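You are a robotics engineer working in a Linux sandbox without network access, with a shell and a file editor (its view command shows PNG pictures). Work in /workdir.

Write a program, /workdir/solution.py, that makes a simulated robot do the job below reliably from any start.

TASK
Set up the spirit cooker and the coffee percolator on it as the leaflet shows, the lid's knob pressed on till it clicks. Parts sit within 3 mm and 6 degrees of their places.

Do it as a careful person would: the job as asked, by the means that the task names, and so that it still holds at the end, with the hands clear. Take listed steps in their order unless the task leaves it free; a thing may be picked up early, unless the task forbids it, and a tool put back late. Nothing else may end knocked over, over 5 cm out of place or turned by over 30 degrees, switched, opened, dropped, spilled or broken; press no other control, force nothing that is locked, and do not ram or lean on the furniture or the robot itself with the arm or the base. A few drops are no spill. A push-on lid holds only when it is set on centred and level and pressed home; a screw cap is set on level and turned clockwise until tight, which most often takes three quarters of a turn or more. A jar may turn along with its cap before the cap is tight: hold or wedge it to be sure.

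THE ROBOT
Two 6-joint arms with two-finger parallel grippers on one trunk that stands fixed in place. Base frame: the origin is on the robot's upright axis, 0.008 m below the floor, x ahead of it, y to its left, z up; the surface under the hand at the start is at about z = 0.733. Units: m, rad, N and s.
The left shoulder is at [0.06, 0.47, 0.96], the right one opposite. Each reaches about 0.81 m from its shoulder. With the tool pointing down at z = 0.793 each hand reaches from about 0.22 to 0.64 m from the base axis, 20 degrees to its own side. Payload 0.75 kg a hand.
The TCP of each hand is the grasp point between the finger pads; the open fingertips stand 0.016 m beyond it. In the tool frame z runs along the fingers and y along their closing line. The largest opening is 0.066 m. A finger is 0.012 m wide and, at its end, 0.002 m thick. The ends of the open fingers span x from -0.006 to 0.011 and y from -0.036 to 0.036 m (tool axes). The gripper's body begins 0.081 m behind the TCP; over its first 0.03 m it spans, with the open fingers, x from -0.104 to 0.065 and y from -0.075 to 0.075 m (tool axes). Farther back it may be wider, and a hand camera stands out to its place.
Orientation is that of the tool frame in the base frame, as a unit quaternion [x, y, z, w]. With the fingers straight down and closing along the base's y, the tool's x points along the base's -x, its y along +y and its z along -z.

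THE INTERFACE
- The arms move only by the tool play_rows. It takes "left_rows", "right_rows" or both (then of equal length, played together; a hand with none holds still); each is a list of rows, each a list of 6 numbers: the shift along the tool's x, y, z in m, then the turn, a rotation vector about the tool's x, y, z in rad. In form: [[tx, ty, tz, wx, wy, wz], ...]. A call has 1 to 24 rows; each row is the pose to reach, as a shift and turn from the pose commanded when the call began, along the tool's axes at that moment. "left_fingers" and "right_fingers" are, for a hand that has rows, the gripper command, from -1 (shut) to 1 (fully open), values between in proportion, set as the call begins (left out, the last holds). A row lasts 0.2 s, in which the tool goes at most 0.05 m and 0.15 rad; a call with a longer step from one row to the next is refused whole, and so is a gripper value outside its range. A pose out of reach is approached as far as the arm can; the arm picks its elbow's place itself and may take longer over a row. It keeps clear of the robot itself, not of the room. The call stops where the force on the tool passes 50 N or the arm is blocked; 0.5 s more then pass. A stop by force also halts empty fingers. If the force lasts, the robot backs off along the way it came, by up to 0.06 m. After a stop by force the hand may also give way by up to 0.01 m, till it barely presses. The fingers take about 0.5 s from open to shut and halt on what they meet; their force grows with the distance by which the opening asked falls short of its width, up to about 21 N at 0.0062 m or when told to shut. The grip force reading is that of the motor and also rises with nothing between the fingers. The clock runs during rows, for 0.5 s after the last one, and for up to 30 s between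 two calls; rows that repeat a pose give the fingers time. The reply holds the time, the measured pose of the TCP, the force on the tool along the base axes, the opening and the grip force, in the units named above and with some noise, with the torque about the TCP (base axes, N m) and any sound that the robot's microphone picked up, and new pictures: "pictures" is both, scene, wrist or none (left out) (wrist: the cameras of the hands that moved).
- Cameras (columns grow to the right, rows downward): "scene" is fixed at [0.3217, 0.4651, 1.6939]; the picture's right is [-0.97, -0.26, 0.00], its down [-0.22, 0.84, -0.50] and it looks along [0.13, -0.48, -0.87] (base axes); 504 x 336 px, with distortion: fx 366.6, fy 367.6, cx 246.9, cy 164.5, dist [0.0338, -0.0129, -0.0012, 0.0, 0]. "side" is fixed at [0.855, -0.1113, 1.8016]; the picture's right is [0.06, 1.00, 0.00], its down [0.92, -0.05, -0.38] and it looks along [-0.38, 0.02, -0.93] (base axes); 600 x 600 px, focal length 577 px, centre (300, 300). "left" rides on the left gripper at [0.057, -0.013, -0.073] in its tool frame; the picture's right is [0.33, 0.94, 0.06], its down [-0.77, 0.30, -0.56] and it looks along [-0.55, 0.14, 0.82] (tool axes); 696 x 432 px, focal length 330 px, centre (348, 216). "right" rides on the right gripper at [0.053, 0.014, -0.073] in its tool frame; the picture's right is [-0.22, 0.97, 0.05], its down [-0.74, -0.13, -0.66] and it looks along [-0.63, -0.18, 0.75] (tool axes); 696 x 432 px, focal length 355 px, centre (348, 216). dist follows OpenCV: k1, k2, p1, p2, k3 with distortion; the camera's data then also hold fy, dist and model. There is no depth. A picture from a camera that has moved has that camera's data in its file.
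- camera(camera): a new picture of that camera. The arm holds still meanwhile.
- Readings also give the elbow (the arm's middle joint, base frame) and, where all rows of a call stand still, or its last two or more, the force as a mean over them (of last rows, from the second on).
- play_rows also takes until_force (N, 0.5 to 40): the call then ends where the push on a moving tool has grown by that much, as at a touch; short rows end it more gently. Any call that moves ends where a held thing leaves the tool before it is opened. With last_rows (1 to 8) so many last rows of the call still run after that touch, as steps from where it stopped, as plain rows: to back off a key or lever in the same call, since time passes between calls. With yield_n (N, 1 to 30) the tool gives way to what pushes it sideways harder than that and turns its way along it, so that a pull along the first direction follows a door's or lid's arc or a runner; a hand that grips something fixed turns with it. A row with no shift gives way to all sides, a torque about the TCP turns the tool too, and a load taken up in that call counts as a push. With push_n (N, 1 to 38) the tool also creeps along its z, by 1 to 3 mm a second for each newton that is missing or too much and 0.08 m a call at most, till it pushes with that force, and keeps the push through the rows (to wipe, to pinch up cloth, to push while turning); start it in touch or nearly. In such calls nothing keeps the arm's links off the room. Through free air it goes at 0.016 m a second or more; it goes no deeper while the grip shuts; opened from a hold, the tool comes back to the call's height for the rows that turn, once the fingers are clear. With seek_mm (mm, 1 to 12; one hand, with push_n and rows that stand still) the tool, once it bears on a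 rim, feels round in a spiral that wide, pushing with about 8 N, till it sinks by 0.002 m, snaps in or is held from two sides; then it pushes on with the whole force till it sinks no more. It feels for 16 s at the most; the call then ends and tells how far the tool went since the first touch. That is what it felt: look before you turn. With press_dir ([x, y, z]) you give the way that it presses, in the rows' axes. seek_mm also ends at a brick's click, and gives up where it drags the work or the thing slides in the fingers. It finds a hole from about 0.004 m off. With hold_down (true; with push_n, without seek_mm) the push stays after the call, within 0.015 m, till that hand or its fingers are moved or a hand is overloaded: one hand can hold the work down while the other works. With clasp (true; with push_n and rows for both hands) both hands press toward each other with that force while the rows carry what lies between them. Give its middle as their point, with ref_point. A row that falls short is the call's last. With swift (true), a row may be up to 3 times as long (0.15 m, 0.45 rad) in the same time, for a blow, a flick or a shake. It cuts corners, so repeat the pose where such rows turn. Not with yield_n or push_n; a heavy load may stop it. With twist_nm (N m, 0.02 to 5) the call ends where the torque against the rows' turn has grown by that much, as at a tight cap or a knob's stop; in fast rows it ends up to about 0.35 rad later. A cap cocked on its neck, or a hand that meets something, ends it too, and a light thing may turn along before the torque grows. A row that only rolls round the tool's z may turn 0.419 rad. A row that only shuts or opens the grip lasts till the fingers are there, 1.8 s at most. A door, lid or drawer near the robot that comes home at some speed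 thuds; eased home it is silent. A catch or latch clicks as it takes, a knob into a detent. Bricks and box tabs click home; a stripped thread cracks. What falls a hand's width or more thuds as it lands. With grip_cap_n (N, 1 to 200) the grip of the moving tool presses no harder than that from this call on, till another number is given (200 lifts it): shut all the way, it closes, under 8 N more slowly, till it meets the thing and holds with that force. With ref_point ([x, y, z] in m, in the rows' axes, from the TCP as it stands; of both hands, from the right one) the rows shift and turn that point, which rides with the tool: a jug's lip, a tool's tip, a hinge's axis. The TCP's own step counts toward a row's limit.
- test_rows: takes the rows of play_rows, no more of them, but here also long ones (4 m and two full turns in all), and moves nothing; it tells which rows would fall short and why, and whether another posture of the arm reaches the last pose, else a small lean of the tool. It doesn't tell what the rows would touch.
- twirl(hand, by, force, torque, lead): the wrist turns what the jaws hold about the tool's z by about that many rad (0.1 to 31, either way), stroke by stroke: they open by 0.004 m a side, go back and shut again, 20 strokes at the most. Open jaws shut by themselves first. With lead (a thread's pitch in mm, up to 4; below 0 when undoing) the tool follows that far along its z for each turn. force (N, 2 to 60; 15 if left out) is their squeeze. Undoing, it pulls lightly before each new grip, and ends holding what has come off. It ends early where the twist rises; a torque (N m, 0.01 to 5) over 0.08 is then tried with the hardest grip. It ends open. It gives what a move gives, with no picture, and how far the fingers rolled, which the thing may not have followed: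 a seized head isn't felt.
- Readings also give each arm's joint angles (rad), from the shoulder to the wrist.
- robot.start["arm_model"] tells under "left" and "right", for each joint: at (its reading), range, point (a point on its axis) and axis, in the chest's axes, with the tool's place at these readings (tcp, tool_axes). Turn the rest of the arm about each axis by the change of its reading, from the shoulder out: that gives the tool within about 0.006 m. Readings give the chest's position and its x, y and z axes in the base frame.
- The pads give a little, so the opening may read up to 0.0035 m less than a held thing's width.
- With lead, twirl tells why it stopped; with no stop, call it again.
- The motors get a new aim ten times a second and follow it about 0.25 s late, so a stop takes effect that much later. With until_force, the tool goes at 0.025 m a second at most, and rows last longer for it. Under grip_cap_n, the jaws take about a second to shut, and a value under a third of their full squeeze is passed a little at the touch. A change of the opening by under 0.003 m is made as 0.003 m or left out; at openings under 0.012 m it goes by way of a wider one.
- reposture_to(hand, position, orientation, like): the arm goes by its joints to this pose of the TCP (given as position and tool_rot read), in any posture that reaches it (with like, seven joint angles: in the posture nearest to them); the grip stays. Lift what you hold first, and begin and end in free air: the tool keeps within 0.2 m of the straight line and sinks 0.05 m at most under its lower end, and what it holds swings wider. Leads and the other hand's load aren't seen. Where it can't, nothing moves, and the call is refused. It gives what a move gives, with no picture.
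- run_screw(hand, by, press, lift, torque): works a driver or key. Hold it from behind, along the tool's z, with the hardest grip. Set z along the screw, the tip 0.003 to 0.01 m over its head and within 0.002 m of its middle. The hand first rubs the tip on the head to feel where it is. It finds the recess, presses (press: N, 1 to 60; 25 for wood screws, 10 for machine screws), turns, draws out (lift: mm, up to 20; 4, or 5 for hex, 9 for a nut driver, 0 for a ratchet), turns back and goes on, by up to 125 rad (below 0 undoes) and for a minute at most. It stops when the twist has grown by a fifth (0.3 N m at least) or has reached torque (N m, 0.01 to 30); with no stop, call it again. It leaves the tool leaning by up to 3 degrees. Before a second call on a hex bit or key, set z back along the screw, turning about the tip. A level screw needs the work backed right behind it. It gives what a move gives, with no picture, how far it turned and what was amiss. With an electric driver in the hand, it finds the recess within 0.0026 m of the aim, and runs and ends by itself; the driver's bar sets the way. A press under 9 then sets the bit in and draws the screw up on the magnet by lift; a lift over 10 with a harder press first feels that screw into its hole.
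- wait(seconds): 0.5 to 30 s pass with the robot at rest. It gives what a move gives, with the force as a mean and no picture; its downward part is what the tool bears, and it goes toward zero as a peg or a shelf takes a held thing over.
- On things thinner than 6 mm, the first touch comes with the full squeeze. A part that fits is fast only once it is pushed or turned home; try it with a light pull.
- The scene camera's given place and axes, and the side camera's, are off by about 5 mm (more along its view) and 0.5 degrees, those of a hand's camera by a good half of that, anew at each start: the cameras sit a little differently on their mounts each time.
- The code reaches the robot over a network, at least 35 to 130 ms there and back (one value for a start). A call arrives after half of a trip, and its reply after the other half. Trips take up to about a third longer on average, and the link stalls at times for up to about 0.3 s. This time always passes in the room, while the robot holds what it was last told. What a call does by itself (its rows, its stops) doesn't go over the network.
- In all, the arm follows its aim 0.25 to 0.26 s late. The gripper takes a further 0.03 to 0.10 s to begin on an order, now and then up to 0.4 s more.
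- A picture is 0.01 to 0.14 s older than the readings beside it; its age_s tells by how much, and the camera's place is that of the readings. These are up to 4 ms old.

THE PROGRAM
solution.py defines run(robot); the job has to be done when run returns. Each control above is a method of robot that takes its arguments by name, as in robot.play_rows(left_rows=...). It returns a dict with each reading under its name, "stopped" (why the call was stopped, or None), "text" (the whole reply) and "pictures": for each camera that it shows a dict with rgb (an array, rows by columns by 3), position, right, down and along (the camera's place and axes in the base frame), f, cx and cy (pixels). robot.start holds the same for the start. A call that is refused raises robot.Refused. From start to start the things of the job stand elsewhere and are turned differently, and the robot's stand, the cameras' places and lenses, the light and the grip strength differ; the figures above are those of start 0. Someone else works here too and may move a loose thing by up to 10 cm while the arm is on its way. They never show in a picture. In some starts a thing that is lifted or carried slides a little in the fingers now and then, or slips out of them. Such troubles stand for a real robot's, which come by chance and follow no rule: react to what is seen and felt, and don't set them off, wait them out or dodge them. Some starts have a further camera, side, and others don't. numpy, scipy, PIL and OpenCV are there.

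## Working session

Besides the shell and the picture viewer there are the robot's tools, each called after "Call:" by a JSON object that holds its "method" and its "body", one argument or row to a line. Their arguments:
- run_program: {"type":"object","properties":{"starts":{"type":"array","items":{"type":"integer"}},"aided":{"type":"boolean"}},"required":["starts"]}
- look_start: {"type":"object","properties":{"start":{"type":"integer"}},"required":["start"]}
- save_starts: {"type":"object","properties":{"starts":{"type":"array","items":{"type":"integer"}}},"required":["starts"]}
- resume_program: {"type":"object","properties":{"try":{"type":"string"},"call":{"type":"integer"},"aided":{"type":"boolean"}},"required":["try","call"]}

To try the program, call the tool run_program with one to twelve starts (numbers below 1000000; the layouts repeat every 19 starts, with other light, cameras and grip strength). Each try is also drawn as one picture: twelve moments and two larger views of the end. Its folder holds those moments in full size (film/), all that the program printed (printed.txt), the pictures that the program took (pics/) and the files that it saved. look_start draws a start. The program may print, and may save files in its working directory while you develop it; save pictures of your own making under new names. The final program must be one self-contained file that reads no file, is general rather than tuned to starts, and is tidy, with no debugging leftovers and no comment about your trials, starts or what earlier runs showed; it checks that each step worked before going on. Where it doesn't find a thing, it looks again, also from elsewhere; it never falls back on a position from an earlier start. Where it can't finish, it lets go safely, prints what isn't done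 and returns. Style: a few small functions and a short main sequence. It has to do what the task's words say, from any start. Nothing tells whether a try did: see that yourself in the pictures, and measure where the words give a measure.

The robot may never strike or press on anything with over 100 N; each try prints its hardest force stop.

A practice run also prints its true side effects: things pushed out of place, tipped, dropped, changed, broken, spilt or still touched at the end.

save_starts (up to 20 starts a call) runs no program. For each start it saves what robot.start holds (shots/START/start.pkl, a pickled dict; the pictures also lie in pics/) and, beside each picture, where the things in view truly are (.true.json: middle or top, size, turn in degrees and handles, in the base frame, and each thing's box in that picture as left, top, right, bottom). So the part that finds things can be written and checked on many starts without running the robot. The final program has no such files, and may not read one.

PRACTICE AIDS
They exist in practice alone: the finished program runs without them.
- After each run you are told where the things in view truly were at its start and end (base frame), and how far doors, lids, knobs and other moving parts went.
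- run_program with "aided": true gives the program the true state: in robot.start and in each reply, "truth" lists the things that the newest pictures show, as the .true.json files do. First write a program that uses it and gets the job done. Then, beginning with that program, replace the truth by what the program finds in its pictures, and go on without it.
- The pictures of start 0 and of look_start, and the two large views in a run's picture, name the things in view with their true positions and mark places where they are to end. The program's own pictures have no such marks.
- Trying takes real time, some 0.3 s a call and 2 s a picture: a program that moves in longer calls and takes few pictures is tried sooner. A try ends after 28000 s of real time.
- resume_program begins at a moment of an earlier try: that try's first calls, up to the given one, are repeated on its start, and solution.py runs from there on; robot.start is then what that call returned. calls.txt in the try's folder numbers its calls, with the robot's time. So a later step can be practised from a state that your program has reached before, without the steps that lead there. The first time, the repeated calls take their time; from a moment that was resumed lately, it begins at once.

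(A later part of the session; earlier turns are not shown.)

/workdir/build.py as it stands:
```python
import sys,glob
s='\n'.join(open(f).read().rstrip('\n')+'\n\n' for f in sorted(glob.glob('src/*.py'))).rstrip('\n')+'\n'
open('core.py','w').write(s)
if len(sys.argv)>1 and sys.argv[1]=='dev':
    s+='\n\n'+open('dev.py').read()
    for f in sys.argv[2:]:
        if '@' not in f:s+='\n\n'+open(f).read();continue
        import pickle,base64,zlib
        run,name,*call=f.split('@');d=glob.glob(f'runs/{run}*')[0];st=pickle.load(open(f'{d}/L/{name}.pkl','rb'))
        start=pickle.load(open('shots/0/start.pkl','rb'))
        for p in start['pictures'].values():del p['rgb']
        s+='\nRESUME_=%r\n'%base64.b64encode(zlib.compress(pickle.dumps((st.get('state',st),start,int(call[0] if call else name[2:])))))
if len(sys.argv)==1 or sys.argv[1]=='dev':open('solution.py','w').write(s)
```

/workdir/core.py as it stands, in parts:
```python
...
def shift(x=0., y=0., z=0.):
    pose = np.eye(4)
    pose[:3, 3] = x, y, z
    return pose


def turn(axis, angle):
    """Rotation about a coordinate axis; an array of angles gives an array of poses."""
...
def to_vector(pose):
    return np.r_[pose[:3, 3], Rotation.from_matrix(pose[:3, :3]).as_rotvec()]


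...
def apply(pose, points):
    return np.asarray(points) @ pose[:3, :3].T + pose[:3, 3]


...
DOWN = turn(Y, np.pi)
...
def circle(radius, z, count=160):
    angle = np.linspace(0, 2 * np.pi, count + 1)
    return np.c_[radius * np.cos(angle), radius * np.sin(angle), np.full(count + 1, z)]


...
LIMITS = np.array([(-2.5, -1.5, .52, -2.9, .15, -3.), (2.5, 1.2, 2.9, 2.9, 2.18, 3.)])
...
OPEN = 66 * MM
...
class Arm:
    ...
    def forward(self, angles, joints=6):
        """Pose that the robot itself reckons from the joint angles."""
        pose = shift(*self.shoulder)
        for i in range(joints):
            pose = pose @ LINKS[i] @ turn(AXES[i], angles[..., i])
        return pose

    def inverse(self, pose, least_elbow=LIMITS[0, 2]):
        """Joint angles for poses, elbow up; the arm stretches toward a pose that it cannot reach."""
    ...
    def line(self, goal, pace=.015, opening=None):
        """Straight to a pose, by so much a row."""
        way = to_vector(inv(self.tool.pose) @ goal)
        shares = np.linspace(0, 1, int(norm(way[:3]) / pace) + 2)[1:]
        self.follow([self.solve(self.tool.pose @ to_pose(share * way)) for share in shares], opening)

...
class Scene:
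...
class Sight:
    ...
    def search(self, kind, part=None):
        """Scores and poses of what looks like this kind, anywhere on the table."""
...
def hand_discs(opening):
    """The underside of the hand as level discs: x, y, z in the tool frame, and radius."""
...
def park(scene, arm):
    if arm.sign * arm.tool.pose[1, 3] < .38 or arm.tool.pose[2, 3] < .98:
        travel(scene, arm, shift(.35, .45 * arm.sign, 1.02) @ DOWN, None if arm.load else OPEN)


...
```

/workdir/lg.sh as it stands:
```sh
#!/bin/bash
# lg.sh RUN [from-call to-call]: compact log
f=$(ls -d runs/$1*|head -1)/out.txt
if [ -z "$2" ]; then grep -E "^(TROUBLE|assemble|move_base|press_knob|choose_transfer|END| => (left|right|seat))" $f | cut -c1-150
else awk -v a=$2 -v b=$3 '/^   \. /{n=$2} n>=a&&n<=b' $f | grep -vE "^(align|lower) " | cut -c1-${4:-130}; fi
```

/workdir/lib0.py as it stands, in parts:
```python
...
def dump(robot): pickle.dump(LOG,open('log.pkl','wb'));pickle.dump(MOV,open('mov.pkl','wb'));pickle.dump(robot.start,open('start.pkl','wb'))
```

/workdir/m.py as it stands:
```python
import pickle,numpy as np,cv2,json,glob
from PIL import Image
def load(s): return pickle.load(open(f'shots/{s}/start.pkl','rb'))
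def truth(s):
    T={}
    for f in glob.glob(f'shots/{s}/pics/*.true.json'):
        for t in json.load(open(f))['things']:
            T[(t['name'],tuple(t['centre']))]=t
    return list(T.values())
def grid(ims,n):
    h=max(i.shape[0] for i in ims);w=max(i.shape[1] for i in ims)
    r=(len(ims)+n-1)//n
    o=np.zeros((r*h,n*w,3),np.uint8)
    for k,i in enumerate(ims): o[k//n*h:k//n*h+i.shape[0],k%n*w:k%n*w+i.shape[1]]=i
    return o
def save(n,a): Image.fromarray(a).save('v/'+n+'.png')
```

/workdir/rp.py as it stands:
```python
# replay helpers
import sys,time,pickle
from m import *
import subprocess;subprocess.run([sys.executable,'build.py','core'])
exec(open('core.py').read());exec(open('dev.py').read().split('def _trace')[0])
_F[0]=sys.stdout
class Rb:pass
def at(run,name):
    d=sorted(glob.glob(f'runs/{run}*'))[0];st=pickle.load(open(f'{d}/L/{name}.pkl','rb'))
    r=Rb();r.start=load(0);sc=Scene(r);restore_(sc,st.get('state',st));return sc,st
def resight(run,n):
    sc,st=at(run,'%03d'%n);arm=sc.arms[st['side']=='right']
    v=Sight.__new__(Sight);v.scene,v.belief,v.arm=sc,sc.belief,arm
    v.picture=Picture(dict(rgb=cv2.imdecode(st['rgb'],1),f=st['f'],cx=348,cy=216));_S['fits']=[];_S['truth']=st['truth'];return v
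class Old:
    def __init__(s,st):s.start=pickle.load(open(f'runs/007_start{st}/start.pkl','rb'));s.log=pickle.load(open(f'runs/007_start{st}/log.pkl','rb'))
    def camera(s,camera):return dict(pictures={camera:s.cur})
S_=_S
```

Call:
{"method": "run_program", "body": {
  "starts": [1,4,6,9,13,16],
  "aided": true
}}

```text
start 1: the program ran to its end; ended at 555 s after 291 calls; force stops 0; side effects: none; picture: runs/022_start1/film.png
truly, at the start (base frame, m): spirit cooker base middle [0.543, -0.134, 0.754], turned -56.0 degrees; brass spirit burner middle [0.316, -0.51, 0.75], turned -86.0 degrees; pot rest middle [0.285, 0.13, 0.762], turned 20.0 degrees; pot rest middle [0.31, 0.065, 0.762], turned 7.0 degrees; pot rest middle [0.296, 0.016, 0.762], turned -10.0 degrees; orange wind shield middle [0.525, -0.479, 0.762], turned -171.0 degrees; blue percolator pot middle [0.544, 0.165, 0.778], turned 58.0 degrees; percolator stem middle [0.35, -0.339, 0.773], turned 4.0 degrees; percolator basket middle [0.341, -0.086, 0.748], turned -49.0 degrees; percolator lid middle [0.445, -0.644, 0.747], turned -139.0 degrees; amber lid knob middle [0.477, -0.329, 0.74], turned -64.0 degrees
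truly, at the end (base frame, m): spirit cooker base middle [0.543, -0.134, 0.754], turned -56.0 degrees; brass spirit burner middle [0.316, -0.51, 0.75], turned -86.0 degrees; pot rest middle [0.372, 0.151, 0.754], turned 75.0 degrees; pot rest middle [0.31, 0.065, 0.762], turned 7.0 degrees; pot rest middle [0.296, 0.016, 0.762], turned -10.0 degrees; orange wind shield middle [0.531, -0.48, 0.762], turned -171.0 degrees; blue percolator pot middle [0.544, 0.165, 0.778], turned 58.0 degrees; percolator stem middle [0.35, -0.339, 0.773], turned 4.0 degrees; percolator basket middle [0.341, -0.086, 0.748], turned -49.0 degrees; percolator lid middle [0.445, -0.644, 0.747], turned -139.0 degrees; amber lid knob middle [0.466, -0.327, 0.74], turned 102.0 degrees

start 4: the program ran to its end; ended at 368 s after 200 calls; force stops 0; side effects: none; picture: runs/022_start4/film.png
truly, at the start (base frame, m): spirit cooker base middle [0.475, -0.078, 0.754], turned 54.0 degrees; brass spirit burner middle [0.311, -0.188, 0.75], turned 88.0 degrees; pot rest middle [0.356, 0.257, 0.762], turned 0.0 degrees; pot rest middle [0.353, 0.206, 0.762], turned -14.0 degrees; pot rest middle [0.346, 0.169, 0.762], turned -5.0 degrees; orange wind shield middle [0.543, -0.291, 0.762], turned 89.0 degrees; blue percolator pot middle [0.533, 0.106, 0.778], turned 9.0 degrees; percolator stem middle [0.337, -0.297, 0.773], turned -119.0 degrees; percolator basket middle [0.365, -0.39, 0.748], turned -73.0 degrees; percolator lid middle [0.417, -0.552, 0.747], turned -58.0 degrees; amber lid knob middle [0.322, -0.036, 0.74], turned 54.0 degrees
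truly, at the end (base frame, m): spirit cooker base middle [0.475, -0.078, 0.754], turned 54.0 degrees; brass spirit burner middle [0.311, -0.188, 0.75], turned 88.0 degrees; pot rest middle [0.337, 0.077, 0.741], turned 0.0 degrees; pot rest middle [0.353, 0.206, 0.762], turned -14.0 degrees; pot rest middle [0.346, 0.169, 0.762], turned -5.0 degrees; orange wind shield middle [0.543, -0.291, 0.762], turned 89.0 degrees; blue percolator pot middle [0.533, 0.106, 0.778], turned 9.0 degrees; percolator stem middle [0.337, -0.297, 0.773], turned -119.0 degrees; percolator basket middle [0.365, -0.39, 0.748], turned -73.0 degrees; percolator lid middle [0.417, -0.552, 0.747], turned -58.0 degrees; amber lid knob middle [0.322, -0.036, 0.74], turned 54.0 degrees

start 6: the program ran to its end; ended at 376 s after 175 calls; force stops 0; side effects: none; picture: runs/022_start6/film.png
truly, at the start (base frame, m): spirit cooker base middle [0.494, 0.011, 0.742], turned 158.0 degrees; brass spirit burner middle [0.324, 0.116, 0.738], turned 142.0 degrees; pot rest middle [0.321, 0.29, 0.749], turned 13.0 degrees; pot rest middle [0.33, 0.219, 0.749], turned 17.0 degrees; pot rest middle [0.344, 0.174, 0.749], turned 4.0 degrees; orange wind shield middle [0.497, 0.299, 0.749], turned -160.0 degrees; blue percolator pot middle [0.588, -0.161, 0.764], turned 4.0 degrees; percolator stem middle [0.45, -0.226, 0.76], turned -63.0 degrees; percolator basket middle [0.55, -0.363, 0.736], turned 112.0 degrees; percolator lid middle [0.385, -0.439, 0.735], turned 75.0 degrees; amber lid knob middle [0.366, -0.042, 0.729], turned -65.0 degrees
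truly, at the end (base frame, m): spirit cooker base middle [0.494, 0.011, 0.742], turned 158.0 degrees; brass spirit burner middle [0.324, 0.116, 0.738], turned 142.0 degrees; pot rest middle [0.435, 0.164, 0.742], turned -135.0 degrees; pot rest middle [0.33, 0.219, 0.749], turned 17.0 degrees; pot rest middle [0.344, 0.174, 0.749], turned 4.0 degrees; orange wind shield middle [0.497, 0.299, 0.749], turned -160.0 degrees; blue percolator pot middle [0.588, -0.161, 0.764], turned 4.0 degrees; percolator stem middle [0.45, -0.226, 0.76], turned -63.0 degrees; percolator basket middle [0.55, -0.363, 0.736], turned 112.0 degrees; percolator lid middle [0.385, -0.439, 0.735], turned 75.0 degrees; amber lid knob middle [0.366, -0.042, 0.729], turned -65.0 degrees

start 9: the program ran to its end; ended at 558 s after 273 calls; force stops 0; side effects: none; picture: runs/022_start9/film.png
truly, at the start (base frame, m): spirit cooker base middle [0.532, -0.119, 0.745], turned -94.0 degrees; brass spirit burner middle [0.388, -0.05, 0.741], turned 29.0 degrees; pot rest middle [0.424, 0.163, 0.753], turned 5.0 degrees; pot rest middle [0.413, 0.124, 0.753], turned 0.0 degrees; pot rest middle [0.423, 0.067, 0.753], turned -7.0 degrees; orange wind shield middle [0.597, 0.129, 0.753], turned 64.0 degrees; blue percolator pot middle [0.577, -0.374, 0.769], turned 108.0 degrees; percolator stem middle [0.405, -0.315, 0.765], turned -18.0 degrees; percolator basket middle [0.382, -0.461, 0.739], turned -58.0 degrees; percolator lid middle [0.534, -0.642, 0.737], turned 152.0 degrees; amber lid knob middle [0.369, -0.218, 0.731], turned -106.0 degrees
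truly, at the end (base frame, m): spirit cooker base middle [0.532, -0.119, 0.745], turned -94.0 degrees; brass spirit burner middle [0.387, -0.049, 0.741], turned 6.0 degrees; pot rest middle [0.424, 0.163, 0.753], turned 5.0 degrees; pot rest middle [0.495, 0.041, 0.732], turned 15.0 degrees; pot rest middle [0.423, 0.067, 0.753], turned -7.0 degrees; orange wind shield middle [0.597, 0.129, 0.753], turned 64.0 degrees; blue percolator pot middle [0.577, -0.374, 0.769], turned 108.0 degrees; percolator stem middle [0.405, -0.315, 0.765], turned -18.0 degrees; percolator basket middle [0.382, -0.461, 0.739], turned -58.0 degrees; percolator lid middle [0.534, -0.642, 0.737], turned 152.0 degrees; amber lid knob middle [0.374, -0.19, 0.731], turned -130.0 degrees

start 13: the program ran to its end; ended at 570 s after 328 calls; force stops 0; side effects: none; picture: runs/022_start13/film.png
truly, at the start (base frame, m): spirit cooker base middle [0.617, -0.076, 0.748], turned -165.0 degrees; brass spirit burner middle [0.432, 0.071, 0.744], turned 127.0 degrees; pot rest middle [0.382, 0.336, 0.755], turned -10.0 degrees; pot rest middle [0.392, 0.295, 0.755], turned 0.0 degrees; pot rest middle [0.377, 0.249, 0.755], turned -6.0 degrees; orange wind shield middle [0.614, -0.288, 0.755], turned -149.0 degrees; blue percolator pot middle [0.561, 0.195, 0.77], turned 21.0 degrees; percolator stem middle [0.468, -0.111, 0.766], turned 97.0 degrees; percolator basket middle [0.399, -0.347, 0.742], turned 16.0 degrees; percolator lid middle [0.649, -0.457, 0.741], turned 88.0 degrees; amber lid knob middle [0.504, 0.05, 0.735], turned -84.0 degrees
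truly, at the end (base frame, m): spirit cooker base middle [0.617, -0.076, 0.748], turned -165.0 degrees; brass spirit burner middle [0.38, 0.01, 0.744], turned -109.0 degrees; pot rest middle [0.469, 0.081, 0.748], turned -150.0 degrees; pot rest middle [0.392, 0.295, 0.755], turned 0.0 degrees; pot rest middle [0.377, 0.249, 0.755], turned -6.0 degrees; orange wind shield middle [0.614, -0.288, 0.755], turned -149.0 degrees; blue percolator pot middle [0.561, 0.195, 0.77], turned 21.0 degrees; percolator stem middle [0.468, -0.111, 0.766], turned 97.0 degrees; percolator basket middle [0.399, -0.347, 0.742], turned 16.0 degrees; percolator lid middle [0.649, -0.457, 0.741], turned 88.0 degrees; amber lid knob middle [0.368, 0.138, 0.735], turned -72.0 degrees

start 16: the program ran to its end; ended at 767 s after 477 calls; force stops 0; side effects: none; picture: runs/022_start16/film.png
truly, at the start (base frame, m): spirit cooker base middle [0.526, -0.016, 0.758], turned -82.0 degrees; brass spirit burner middle [0.418, 0.029, 0.754], turned -112.0 degrees; pot rest middle [0.34, 0.308, 0.765], turned 0.0 degrees; pot rest middle [0.365, 0.231, 0.765], turned 4.0 degrees; pot rest middle [0.35, 0.184, 0.765], turned 11.0 degrees; orange wind shield middle [0.61, -0.24, 0.765], turned -128.0 degrees; blue percolator pot middle [0.579, 0.244, 0.781], turned -7.0 degrees; percolator stem middle [0.356, -0.117, 0.776], turned -84.0 degrees; percolator basket middle [0.409, -0.212, 0.752], turned 98.0 degrees; percolator lid middle [0.444, -0.399, 0.75], turned 176.0 degrees; amber lid knob middle [0.473, -0.137, 0.744], turned 92.0 degrees
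truly, at the end (base frame, m): spirit cooker base middle [0.526, -0.016, 0.758], turned -82.0 degrees; brass spirit burner middle [0.339, 0.055, 0.761], turned 83.0 degrees; pot rest middle [0.425, 0.29, 0.758], turned 75.0 degrees; pot rest middle [0.365, 0.231, 0.765], turned 4.0 degrees; pot rest middle [0.35, 0.184, 0.765], turned 11.0 degrees; orange wind shield middle [0.61, -0.24, 0.765], turned -128.0 degrees; blue percolator pot middle [0.579, 0.244, 0.781], turned -7.0 degrees; percolator stem middle [0.356, -0.117, 0.776], turned -84.0 degrees; percolator basket middle [0.408, -0.212, 0.752], turned 98.0 degrees; percolator lid middle [0.444, -0.399, 0.75], turned 176.0 degrees; amber lid knob middle [0.548, -0.362, 0.744], turned 149.0 degrees
```

```bash
cd /workdir && for f in runs/022*/out.txt; do echo "== $f"; grep -E "^(TOPPLE|STATE|FINAL|TROUBLE (top|rig)| => (left|right))" $f | cut -c1-150; done
```

```text
== runs/022_start1/out.txt
TOPPLE 1 2
 => right lean 0.70 6.5s
TROUBLE toppling the right arm does not reach
STATE 1 up [([0.316, -0.51, 0.75], 0)] call 37 look 11
FINAL 1 2 True [([0.316, -0.51, 0.75], 0)]
TOPPLE 10 1
 => right lean 0.70 2.3s
 => right lean 0.69 0.0s
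TROUBLE toppling no hand can carry the knob to its place
STATE 10 0 [] call 154 look 30
TROUBLE righting no hand can carry the knob to its place
STATE 10 0 [] call 160 look 30
TROUBLE righting no hand can carry the knob to its place
STATE 10 0 [] call 165 look 30
TROUBLE righting no hand can carry the knob to its place
STATE 10 0 [] call 168 look 30
TROUBLE righting no hand can carry the knob to its place
STATE 10 0 [] call 169 look 30
TROUBLE righting no hand can carry the knob to its place
STATE 10 0 [] call 170 look 30
TROUBLE righting no hand can carry the knob to its place
TOPPLE 2 3
 => left lean 0.60 0.2s
 => left lean 0.60 0.0s
STATE 2 3 [([0.353, 0.15, 0.741], 69)] call 227 look 45
 => left lean 0.70 1.1s
 => left lean 0.70 0.0s
STATE 2 up [([0.372, 0.151, 0.754], 0)] call 261 look 51
FINAL 2 3 True [([0.372, 0.151, 0.754], 0)]
TOPPLE 3 5
TROUBLE toppling no hand can carry the pot rest to its place
STATE 3 up [([0.31, 0.065, 0.762], 0)] call 284 look 53
FINAL 3 5 True [([0.31, 0.065, 0.762], 0)]
== runs/022_start13/out.txt
TOPPLE 1 2
 => left lean 0.70 9.4s
 => left lean 0.70 0.0s
STATE 1 2 [([0.375, 0.014, 0.751], 81)] call 55 look 13
 => left lean 0.70 0.7s
TROUBLE righting the left arm does not reach
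STATE 1 2 [([0.375, 0.014, 0.751], 81)] call 67 look 14
 => right lean 0.70 0.7s
 => right lean 0.69 0.0s
STATE 1 up [([0.38, 0.01, 0.744], 0)] call 122 look 20
FINAL 1 2 True [([0.38, 0.01, 0.744], 0)]
TOPPLE 10 0
 => left lean 0.50 2.6s
 => left lean 0.50 0.0s
STATE 10 0 [([0.371, 0.151, 0.737], 90)] call 168 look 28
 => left lean 0.70 1.2s
 => left lean 0.69 0.0s
STATE 10 up [([0.368, 0.138, 0.735], 0)] call 204 look 34
FINAL 10 0 True [([0.368, 0.138, 0.735], 0)]
TOPPLE 2 3
 => left lean 0.60 0.2s
 => left lean 0.60 0.0s
STATE 2 3 [([0.424, 0.191, 0.735], 69)] call 259 look 44
 => left lean 0.70 0.5s
 => left lean 0.70 0.0s
STATE 2 up [([0.469, 0.081, 0.748], 0)] call 302 look 50
FINAL 2 3 True [([0.469, 0.081, 0.748], 0)]
TOPPLE 3 4
TROUBLE toppling no hand can carry the pot rest to its place
STATE 3 up [([0.392, 0.295, 0.755], 0), ([0.377, 0.249, 0.755], 0)] call 321 look 52
FINAL 3 4 True [([0.392, 0.295, 0.755], 0), ([0.377, 0.249, 0.755], 0)]
== runs/022_start16/out.txt
TOPPLE 1 2
 => right lean 0.70 4.4s
 => right lean 0.70 0.0s
STATE 1 2 [([0.339, 0.055, 0.761], 81)] call 50 look 12
 => left lean 0.60 0.9s
TROUBLE righting the fingers do not get down to the burner
STATE 1 2 [([0.339, 0.055, 0.761], 81)] call 65 look 14
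 => right lean 0.60 0.8s
TROUBLE righting the fingers do not get down to the burner
STATE 1 2 [([0.339, 0.055, 0.761], 81)] call 91 look 16
 => right lean 0.60 0.7s
TROUBLE righting the fingers do not get down to the burner
STATE 1 2 [([0.339, 0.055, 0.761], 81)] call 110 look 18
 => right lean 0.60 1.4s
TROUBLE righting the fingers do not get down to the burner
STATE 1 2 [([0.339, 0.055, 0.761], 81)] call 127 look 20
 => right lean 0.60 1.9s
TROUBLE righting the fingers do not get down to the burner
STATE 1 2 [([0.339, 0.055, 0.761], 81)] call 144 look 22
 => right lean 0.60 1.6s
TROUBLE righting the fingers do not get down to the burner
TOPPLE 10 1
 => right lean 0.70 2.6s
 => right lean 0.69 0.1s
 => right lean 0.60 0.2s
 => right lean 0.59 0.0s
STATE 10 0 [([0.548, -0.359, 0.747], 90)] call 272 look 51
 => right lean 0.00 0.9s
 => right lean 0.00 0.0s
STATE 10 0 [([0.552, -0.365, 0.747], 90)] call 317 look 57
 => right lean 0.70 0.4s
 => right lean 0.70 0.0s
STATE 10 up [([0.548, -0.362, 0.744], 0)] call 361 look 64
FINAL 10 1 True [([0.548, -0.362, 0.744], 0)]
TOPPLE 2 3
 => left lean 0.70 0.2s
 => left lean 0.70 0.0s
STATE 2 3 [([0.422, 0.299, 0.745], 69)] call 407 look 73
 => left lean 0.70 0.7s
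 => left lean 0.70 0.0s
STATE 2 up [([0.425, 0.29, 0.758], 0)] call 447 look 79
FINAL 2 3 True [([0.425, 0.29, 0.758], 0)]
TOPPLE 3 4
TROUBLE toppling no hand can carry the pot rest to its place
STATE 3 up [([0.365, 0.231, 0.765], 0), ([0.35, 0.184, 0.765], 0)] call 469 look 81
FINAL 3 4 True [([0.365, 0.231, 0.765], 0)]
== runs/022_start4/out.txt
TOPPLE 1 2
 => right lean 0.70 3.5s
TROUBLE toppling the right arm does not reach
STATE 1 up [([0.311, -0.188, 0.75], 0)] call 30 look 8
FINAL 1 2 True [([0.311, -0.188, 0.75], 0)]
TOPPLE 10 1
 => left lean 0.60 2.1s
TROUBLE toppling the left arm does not reach
STATE 10 up [([0.322, -0.036, 0.74], 0)] call 51 look 10
FINAL 10 1 True [([0.322, -0.036, 0.74], 0)]
TOPPLE 2 3
 => left lean 0.70 0.2s
 => left lean 0.70 0.0s
STATE 2 3 [([0.337, 0.077, 0.741], 69)] call 105 look 20
 => left lean 0.70 1.2s
TROUBLE righting the left arm does not reach
STATE 2 3 [([0.337, 0.077, 0.741], 69)] call 119 look 21
 => right lean 0.70 0.8s
TROUBLE righting the right arm does not reach
STATE 2 3 [([0.337, 0.077, 0.741], 69)] call 135 look 22
 => left lean 0.70 0.7s
TROUBLE righting the left arm does not reach
STATE 2 3 [([0.337, 0.077, 0.741], 69)] call 150 look 23
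 => left lean 0.70 0.6s
TROUBLE righting the left arm does not reach
STATE 2 3 [([0.337, 0.077, 0.741], 69)] call 162 look 24
 => left lean 0.70 0.6s
TROUBLE righting the left arm does not reach
STATE 2 3 [([0.337, 0.077, 0.741], 69)] call 175 look 25
 => left lean 0.70 0.7s
TROUBLE righting the left arm does not reach
TOPPLE 3 5
TROUBLE toppling no hand can carry the pot rest to its place
STATE 3 up [([0.353, 0.206, 0.762], 0), ([0.346, 0.169, 0.762], 0)] call 194 look 26
FINAL 3 5 True [([0.353, 0.206, 0.762], 0), ([0.346, 0.169, 0.762], 0)]
== runs/022_start6/out.txt
TOPPLE 1 2
 => left lean 0.70 2.4s
TROUBLE toppling the left arm does not reach
STATE 1 up [([0.324, 0.116, 0.738], 0)] call 32 look 7
FINAL 1 2 True [([0.324, 0.116, 0.738], 0)]
TOPPLE 10 1
 => right lean 0.70 1.6s
TROUBLE toppling the right arm does not reach
STATE 10 up [([0.366, -0.042, 0.729], 0)] call 48 look 10
FINAL 10 1 True [([0.366, -0.042, 0.729], 0)]
TOPPLE 2 3
 => left lean 0.50 0.2s
 => left lean 0.50 0.0s
STATE 2 3 [([0.413, 0.195, 0.729], 69)] call 112 look 23
 => left lean 0.50 0.4s
 => left lean 0.50 0.0s
STATE 2 up [([0.435, 0.164, 0.742], 0)] call 148 look 29
FINAL 2 3 True [([0.435, 0.164, 0.742], 0)]
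TOPPLE 3 4
TROUBLE toppling no hand can carry the pot rest to its place
STATE 3 up [([0.33, 0.219, 0.749], 0), ([0.344, 0.174, 0.749], 0)] call 168 look 31
FINAL 3 4 True [([0.33, 0.219, 0.749], 0), ([0.344, 0.174, 0.749], 0)]
== runs/022_start9/out.txt
TOPPLE 1 2
 => left lean 0.70 3.2s
 => left lean 0.71 0.0s
STATE 1 2 [([0.386, -0.083, 0.748], 81)] call 78 look 19
 => right lean 0.70 1.7s
 => right lean 0.70 0.0s
STATE 1 up [([0.384, -0.053, 0.741], 0)] call 119 look 25
FINAL 1 2 True [([0.384, -0.053, 0.741], 0)]
TOPPLE 10 0
 => right lean 0.60 1.8s
 => right lean 0.60 0.0s
STATE 10 0 [([0.433, -0.221, 0.734], 90)] call 162 look 33
 => right lean 0.70 0.4s
 => right lean 0.70 0.0s
STATE 10 up [([0.374, -0.19, 0.731], 0)] call 197 look 39
FINAL 10 0 True [([0.374, -0.19, 0.731], 0)]
TOPPLE 2 3
 => left lean 0.50 0.2s
 => left lean 0.50 0.0s
STATE 2 up [([0.424, 0.163, 0.753], 0)] call 250 look 48
FINAL 2 3 True [([0.424, 0.163, 0.753], 0)]
TOPPLE 3 4
TROUBLE toppling no hand can carry the pot rest to its place
STATE 3 up [([0.423, 0.067, 0.753], 0)] call 266 look 50
FINAL 3 4 True [([0.423, 0.067, 0.753], 0)]
```

```bash
cd /workdir && for r in 1 4 6 13; do grep -B1 -h -E "^TROUBLE in (pick|align|lower|place) the .* does not reach" runs/022_start$r/out.txt | grep "^   \." | cut -c1-420; done | head -12; ./lg.sh 022_start16 53 64 150
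```

```text
   . 29 97.0 r 3 [282.2, -529.5, 827.8] [0.9, 0.2, 2.6] w 65.9 S-0.5 right hand out of reach, approached as far as the arm can: row 1 (row 1: the arm would meet the robot's body; short by 0.013 m and 0.017 rad)
   . 23 81.6 r 3 [288.0, -172.0, 827.2] [-1.7, -5.0, 1.1] w 66.0 S0.4 right hand out of reach, approached as far as the arm can: row 1 (row 1: the arm would meet the robot's body; short by 0.012 m and 0.017 rad)
   . 42 119.6 l 1 [308.2, -22.2, 817.0] [-1.8, 9.4, 2.0] w 66.0 S0.2 left hand out of reach, approached as far as the arm can: row 1 (row 1: the arm would meet the robot's body; short by 0.025 m and 0.105 rad)
   . 109 261.4 l 3 [306.4, 62.4, 820.9] [-1.3, 2.4, 1.9] w 15.2 S-0.5 left hand out of reach, approached as far as the arm can: row 1 (row 1: the arm would meet the robot's body; short by 0.004 m and 0.0 rad)
   . 125 284.3 r 3 [301.0, 67.7, 809.3] [-2.0, -9.0, 1.2] w 14.7 S0.8 right hand out of reach, approached as far as the arm can: row 1 (row 1: the arm would meet the robot's body; short by 0.016 m and 0.0 rad)
   . 141 308.1 l 3 [299.7, 72.4, 818.3] [-3.2, 6.0, 1.8] w 14.9 S0.2 left hand out of reach, approached as far as the arm can: row 1 (row 1: the arm would meet the robot's body; short by 0.009 m and 0.0 rad)
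   . 153 318.5 l 4 [310.7, 64.6, 818.4] [-2.0, 6.1, 1.8] w 15.1 S0.2 left hand out of reach, approached as far as the arm can: row 2 (row 2: the arm would meet the robot's body; short by 0.004 m and 0.0 rad)
   . 165 329.4 l 4 [310.2, 62.8, 820.5] [-0.7, 0.3, 2.7] w 14.9 S-1.1 left hand out of reach, approached as far as the arm can: row 2 (row 2: the arm would meet the robot's body; short by 0.006 m and 0.0 rad)
   . 178 341.1 l 4 [309.5, 62.1, 821.1] [0.2, 1.1, 2.0] w 15.1 S-0.8 left hand out of reach, approached as far as the arm can: row 2 (row 2: the arm would meet the robot's body; short by 0.006 m and 0.0 rad)
   . 23 73.4 l 3 [296.6, 90.0, 815.6] [-1.9, 5.7, 2.1] w 65.9 S-0.1 left hand out of reach, approached as far as the arm can: row 1 (row 1: the arm would meet the robot's body; short by 0.012 m and 0.105 rad)
   . 43 105.5 r 4 [334.3, -37.6, 796.0] [8.3, 10.1, -2.6] w 48.1 S-0.5 right hand out of reach, approached as far as the arm can: row 1 (row 1: the arm would meet the robot's body; short by 0.012 m and 0.07 rad)
   . 58 130.8 l 3 [319.2, 20.8, 821.6] [-2.9, 6.9, 6.1] w 65.9 S-1.8 left hand out of reach, approached as far as the arm can: row 1 (row 1: the arm would meet the robot's body; short by 0.011 m and 0.017 rad)
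   . 53 126.3 l 3 [303.5, 36.7, 824.0] [-3.0, 6.6, 2.0] w 65.9 S0.1
   . 54 127.0 l 1 [306.6, 34.6, 822.7] [-2.0, 5.4, 2.4] w 65.9 S-0.3
 => align [-1.3, 0.3, 1.7] rot [2.0, -3.0, 6.0]
  look 13 left call 55 0.1s scale 1.0036 table 0.7303 missing []
      stem7 ok 0.97/167 step[1.0, -0.4, 0.5] 0.2deg d[1.0, -2.0, -2.0] tilt 0/0
      burner1 ok 0.76/1135 step[0.2, 0.1, 0.0] 0.2deg d[1.0, -2.0, -3.0] tilt 81/81
      rest4 ok 0.87/524 step[-0.2, -0.0, -0.4] 0.1deg d[2.0, -2.0, -2.0] tilt 0/0
 => align [-1.1, 0.4, 1.3] rot [2.0, 2.0, 11.0]
   . 56 128.2 l 1 [307.3, 34.3, 822.3] [-1.1, 4.7, 1.8] w 65.9 S-0.2 left hand out of reach, approached as far as the arm can: row 1 (row 1: the arm w
   . 57 129.0 l 1 [307.3, 34.3, 822.3] [-0.8, 4.3, 2.0] w 65.9 S-0.3 left hand out of reach, approached as far as the arm can: row 1 (row 1: the arm w
   . 58 129.8 l 1 [307.3, 34.3, 822.3] [-1.7, 4.4, 1.8] w 65.9 S-0.2 left hand out of reach, approached as far as the arm can: row 1 (row 1: the arm w
   . 59 130.5 l 1 [307.3, 34.3, 822.3] [-1.1, 5.2, 1.4] w 65.9 S0.1 left hand out of reach, approached as far as the arm can: row 1 (row 1: the arm wo
   . 60 131.3 l 1 [307.3, 34.3, 822.3] [-1.2, 4.6, 1.9] w 65.9 S-0.2 left hand out of reach, approached as far as the arm can: row 1 (row 1: the arm w
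   . 61 132.1 l 1 [307.3, 34.3, 822.3] [-1.1, 4.8, 2.2] w 65.9 S-0.3 left hand out of reach, approached as far as the arm can: row 1 (row 1: the arm w
   . 62 132.9 l 1 [306.5, 36.7, 839.3] [-0.1, 1.5, -3.4] w 65.9 S1.7
 => lower [-2.7, 2.4, 63.0] rot [25.0, 6.0, 61.0]
TROUBLE in pick the fingers do not get down to the burner
TROUBLE in set_aside the fingers do not get down to the burner
TROUBLE righting the fingers do not get down to the burner
climb left call 62
   . 63 133.7 l 1 [307.1, 35.2, 857.5] [0.1, 1.8, -3.8] w 65.9 S1.9
   . 64 134.5 l 1 [307.2, 33.8, 874.0] [-0.6, 2.2, -2.8] w 65.9 S1.4
climb right call 64
```

```bash
cd /workdir && grep -c "robot's body" runs/019*/out.txt runs/021*/out.txt | tr '\n' ' '; grep -h -o "row [0-9]*: [a-z' ]*" runs/0{18,19,21,22}*/out.txt | sed 's/row [0-9]*: //' | sort | uniq -c; cat > x_body.py <<'E'
def _run(robot):
    sc=Scene(robot);rng=np.random.default_rng(int(robot.start['left_position'][0]*1e4));out=[]
    for a in sc.arms:park(sc,a)
    for a in sc.arms:
        n=0
        while n<250:
            R=turn(Z,rng.uniform(-np.pi,np.pi))@turn(Y,-rng.uniform(-.8,1.1))@DOWN;y=a.sign*rng.uniform(-.12,.62);z=rng.choice([.74,.78,.82,.9,1.])
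            P=np.array([shift(x,y,z)@R for x in np.linspace(.44,.164,24)]);q=a.inverse(P)
            ok=((q>LIMITS[0]+.03)&(q<LIMITS[1]-.03)).all(1)
            if ok[8:20].sum()<12:continue
            P=P[ok];n+=1
            try:t=robot.r.test_rows(**{a.side+'_rows':[to_vector(inv(a.forward(a.angles+a.lead))@p).tolist() for p in P]})['text']
            except robot.Refused as e:t='REF '+str(e)
            out.append((a.side,P,t))
    _pk.dump(out,open('body.pkl','wb'))
E
python build.py dev x_body.py
```

```text
runs/019_start19/out.txt:0 runs/019_start20/out.txt:0 runs/019_start21/out.txt:0 runs/019_start22/out.txt:0 runs/019_start23/out.txt:0 runs/019_start24/out.txt:0 runs/019_start25/out.txt:0 runs/019_start26/out.txt:0 runs/019_start27/out.txt:0 runs/019_start28/out.txt:0 runs/019_start29/out.txt:0 runs/019_start30/out.txt:0 runs/021_start31/out.txt:0 runs/021_start32/out.txt:0 runs/021_start33/out.txt:0 runs/021_start34/out.txt:0 runs/021_start35/out.txt:0 runs/021_start36/out.txt:0 runs/021_start37/out.txt:0 runs/021_start38/out.txt:0 runs/021_start39/out.txt:0 runs/021_start40/out.txt:0 runs/021_start41/out.txt:0 runs/021_start42/out.txt:0      72 the arm would meet the robot's body
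```

Call:
{"method": "run_program", "body": {
  "starts": [1,4],
  "aided": true
}}

```text
start 1: the program ran to its end; ended at 51 s after 502 calls; force stops 0; side effects: none; picture: runs/023_start1/film.png
truly, at the start (base frame, m): spirit cooker base middle [0.543, -0.134, 0.754], turned -56.0 degrees; brass spirit burner middle [0.316, -0.51, 0.75], turned -86.0 degrees; pot rest middle [0.285, 0.13, 0.762], turned 20.0 degrees; pot rest middle [0.31, 0.065, 0.762], turned 7.0 degrees; pot rest middle [0.296, 0.016, 0.762], turned -10.0 degrees; orange wind shield middle [0.525, -0.479, 0.762], turned -171.0 degrees; blue percolator pot middle [0.544, 0.165, 0.778], turned 58.0 degrees; percolator stem middle [0.35, -0.339, 0.773], turned 4.0 degrees; percolator basket middle [0.341, -0.086, 0.748], turned -49.0 degrees; percolator lid middle [0.445, -0.644, 0.747], turned -139.0 degrees; amber lid knob middle [0.477, -0.329, 0.74], turned -64.0 degrees
truly, at the end (base frame, m): spirit cooker base middle [0.543, -0.134, 0.754], turned -56.0 degrees; brass spirit burner middle [0.316, -0.51, 0.75], turned -86.0 degrees; pot rest middle [0.285, 0.13, 0.762], turned 20.0 degrees; pot rest middle [0.31, 0.065, 0.762], turned 7.0 degrees; pot rest middle [0.296, 0.016, 0.762], turned -10.0 degrees; orange wind shield middle [0.525, -0.479, 0.762], turned -171.0 degrees; blue percolator pot middle [0.544, 0.165, 0.778], turned 58.0 degrees; percolator stem middle [0.35, -0.339, 0.773], turned 4.0 degrees; percolator basket middle [0.341, -0.086, 0.748], turned -49.0 degrees; percolator lid middle [0.445, -0.644, 0.747], turned -139.0 degrees; amber lid knob middle [0.477, -0.329, 0.74], turned -64.0 degrees

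start 4: the program ran to its end; ended at 30 s after 502 calls; force stops 0; side effects: none; picture: runs/023_start4/film.png
truly, at the start (base frame, m): spirit cooker base middle [0.475, -0.078, 0.754], turned 54.0 degrees; brass spirit burner middle [0.311, -0.188, 0.75], turned 88.0 degrees; pot rest middle [0.356, 0.257, 0.762], turned 0.0 degrees; pot rest middle [0.353, 0.206, 0.762], turned -14.0 degrees; pot rest middle [0.346, 0.169, 0.762], turned -5.0 degrees; orange wind shield middle [0.543, -0.291, 0.762], turned 89.0 degrees; blue percolator pot middle [0.533, 0.106, 0.778], turned 9.0 degrees; percolator stem middle [0.337, -0.297, 0.773], turned -119.0 degrees; percolator basket middle [0.365, -0.39, 0.748], turned -73.0 degrees; percolator lid middle [0.417, -0.552, 0.747], turned -58.0 degrees; amber lid knob middle [0.322, -0.036, 0.74], turned 54.0 degrees
truly, at the end (base frame, m): spirit cooker base middle [0.475, -0.078, 0.754], turned 54.0 degrees; brass spirit burner middle [0.311, -0.188, 0.75], turned 88.0 degrees; pot rest middle [0.356, 0.257, 0.762], turned 0.0 degrees; pot rest middle [0.353, 0.206, 0.762], turned -14.0 degrees; pot rest middle [0.346, 0.169, 0.762], turned -5.0 degrees; orange wind shield middle [0.543, -0.291, 0.762], turned 89.0 degrees; blue percolator pot middle [0.533, 0.106, 0.778], turned 9.0 degrees; percolator stem middle [0.337, -0.297, 0.773], turned -119.0 degrees; percolator basket middle [0.365, -0.39, 0.748], turned -73.0 degrees; percolator lid middle [0.417, -0.552, 0.747], turned -58.0 degrees; amber lid knob middle [0.322, -0.036, 0.74], turned 54.0 degrees
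```

```bash
cd /workdir && python - <<'E'
import pickle,glob,collections
D=sum([pickle.load(open(f,'rb')) for f in glob.glob('runs/023*/body.pkl')],[])
print(collections.Counter((t[:20],'body' in t) for *_,t in D))
for s,P,t in [d for d in D if 'body' in d[2]][:2]:print(s,P[-1][:3,3],t[:900])
E
```

```text
Counter({('every row is in reac', False): 358, ('left hand would fall', True): 292, ('right hand would fal', True): 278, ('left hand would fall', False): 38, ('right hand would fal', False): 34})
left [0.164      0.13941574 0.78      ] left hand would fall short: row 14, 15, 16, 17 (row 14: the arm would meet the robot's body; short by 0.013 m and 0.0 rad; no clear posture reaches the last pose from here)
left [0.164      0.16039919 0.78      ] left hand would fall short: row 18, 19, 20, 21, 22, 23, 24 (row 18: the arm would meet the robot's body; short by 0.015 m and 0.0 rad; no clear posture reaches the last pose from here)
```

```bash
cd /workdir && cat > tbody.py <<'E'
from rp import *
import re
D=sum([pickle.load(open(f,'rb')) for f in glob.glob('runs/023*/body.pkl')],[])
B=[];OKP=[]
for s,P,t in D:
    m=re.search(r'\(row (\d+): the arm would meet the robot',t)
    if m and int(m[1])>1:B.append((s,shift(.006)@P[int(m[1])-1]))
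    elif t.startswith('every'):OKP.append((s,P[-1]))
print(len(B),len(OKP))
im=np.full((1000,1400,3),255,np.uint8)
for k,z in enumerate((0,-.081,-.14,-.2)):
    for x in np.arange(.1,.351,.05):cv2.line(im,(0,int(250*k+(.36-x)*900)),(1400,int(250*k+(.36-x)*900)),(200,200,200));cv2.putText(im,'%.2f z%g'%(x,z),(0,int(250*k+(.36-x)*900)),0,.4,(0,0,0))
    for L,big in((B,3),(OKP,1)):
      for s,P in L:
        p=apply(P,[0,0,z]);f=P[0,2]
        cv2.circle(im,(int(700+p[1]*1000),int(250*k+(.36-p[0])*900)),big,(int(np.clip(128+200*f,0,255)),0 if big>1 else 200,int(np.clip(128-200*f,0,255))),-1)
save('a',im)
E
python tbody.py
```

```text
570 358
```

View /workdir/v/a.png

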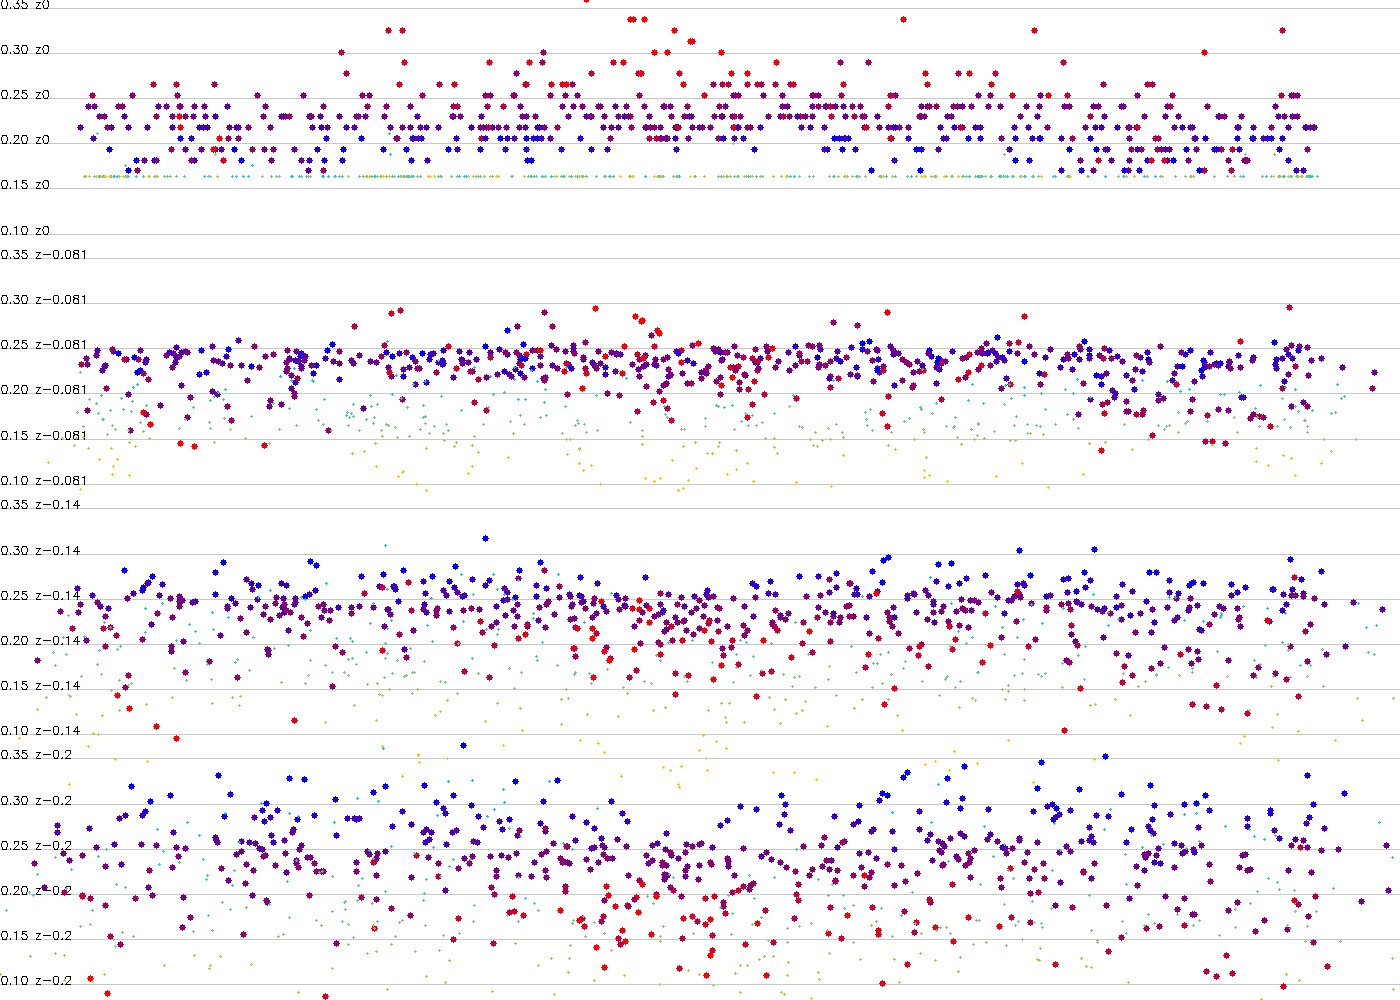

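```bash
cd /workdir && cat >> tbody.py <<'E'
H=hand_discs(OPEN)
def pc(v):return np.percentile(v,[5,25,50,75,90,97,99,100]).round(3)
print(pc([apply(P,[0,0,-.081])[0] for s,P in B]))
v=np.array([(apply(P,H[:,:3])[:,0]-H[:,3]).min() for s,P in B]);print(pc(v))
for s,P in B:
    if apply(P,[0,0,-.081])[0]>.262:print(s,P[:3,3].round(2),'xrow',P[0,:3].round(2),'%.3f'%(apply(P,H[:,:3])[:,0]-H[:,3]).min(),'wrist',apply(P,[0,0,-.2]).round(3),'brk',apply(P,[-.1,0,-.1]).round(3))
E
python tbody.py
```

```text
570 358
[0.18  0.219 0.234 0.245 0.251 0.267 0.287 0.296]
[0.084 0.129 0.149 0.16  0.169 0.174 0.177 0.182]
left [ 0.31 -0.01  0.82] xrow [0.57 0.63 0.53] 0.169 wrist [ 0.208 -0.093  0.966] brk [ 0.204 -0.096  0.825]
left [ 0.34 -0.06  0.78] xrow [0.7  0.06 0.71] 0.160 wrist [ 0.196 -0.063  0.921] brk [ 0.197 -0.063  0.779]
left [0.21 0.27 0.82] xrow [ 0.54  0.46 -0.7 ] 0.177 wrist [0.346 0.341 0.943] brk [0.222 0.276 0.96 ]
left [0.29 0.17 0.74] xrow [0.78 0.61 0.17] 0.176 wrist [0.257 0.143 0.936] brk [0.196 0.096 0.817]
left [0.33 0.58 0.74] xrow [ 0.9  -0.23  0.37] 0.176 wrist [0.251 0.6   0.925] brk [0.199 0.612 0.794]
right [ 0.36 -0.11  0.74] xrow [-0.56  0.13  0.82] 0.182 wrist [ 0.198 -0.092  0.852] brk [ 0.335 -0.11   0.879]
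right [ 0.21 -0.16  0.78] xrow [ 0.44 -0.42 -0.8 ] 0.177 wrist [ 0.366 -0.236  0.876] brk [ 0.242 -0.18   0.916]
right [ 0.3  -0.16  0.74] xrow [ 0.99 -0.06  0.15] 0.174 wrist [ 0.272 -0.154  0.938] brk [ 0.189 -0.149  0.824]
right [ 0.33 -0.3   0.78] xrow [0.84 0.31 0.45] 0.170 wrist [ 0.235 -0.326  0.956] brk [ 0.197 -0.339  0.82 ]
left [0.33 0.33 0.78] xrow [0.84 0.24 0.49] 0.165 wrist [0.229 0.311 0.953] brk [0.193 0.302 0.816]
left [0.34 0.2  0.78] xrow [0.75 0.31 0.59] 0.172 wrist [0.221 0.165 0.938] brk [0.205 0.159 0.797]
left [0.29 0.14 0.74] xrow [0.85 0.51 0.13] 0.174 wrist [0.263 0.124 0.938] brk [0.191 0.082 0.823]
right [ 0.33 -0.31  0.78] xrow [ 0.85 -0.32  0.41] 0.174 wrist [ 0.243 -0.283  0.96 ] brk [ 0.199 -0.268  0.826]
right [ 0.28 -0.06  0.74] xrow [ 0.69 -0.7   0.16] 0.172 wrist [ 0.246 -0.03   0.935] brk [0.193 0.023 0.815]
right [ 0.29 -0.16  0.74] xrow [ 0.81 -0.55  0.19] 0.171 wrist [ 0.253 -0.133  0.935] brk [ 0.19  -0.091  0.815]
right [ 0.34 -0.07  0.78] xrow [ 0.69 -0.16  0.7 ] 0.161 wrist [ 0.198 -0.044  0.921] brk [ 0.198 -0.044  0.779]
right [ 0.28 -0.18  0.74] xrow [ 0.92 -0.39  0.04] 0.170 wrist [ 0.271 -0.181  0.94 ] brk [ 0.182 -0.143  0.836]
right [ 0.33 -0.03  0.74] xrow [-0.64 -0.24  0.73] 0.155 wrist [ 0.18  -0.062  0.872] brk [ 0.317 -0.028  0.881]
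right [ 0.34 -0.07  0.78] xrow [ 0.77 -0.09  0.64] 0.164 wrist [ 0.211 -0.057  0.934] brk [ 0.198 -0.056  0.793]
right [ 0.3  -0.36  0.78] xrow [ 0.83 -0.45  0.33] 0.163 wrist [ 0.237 -0.326  0.966] brk [ 0.186 -0.3    0.836]
```

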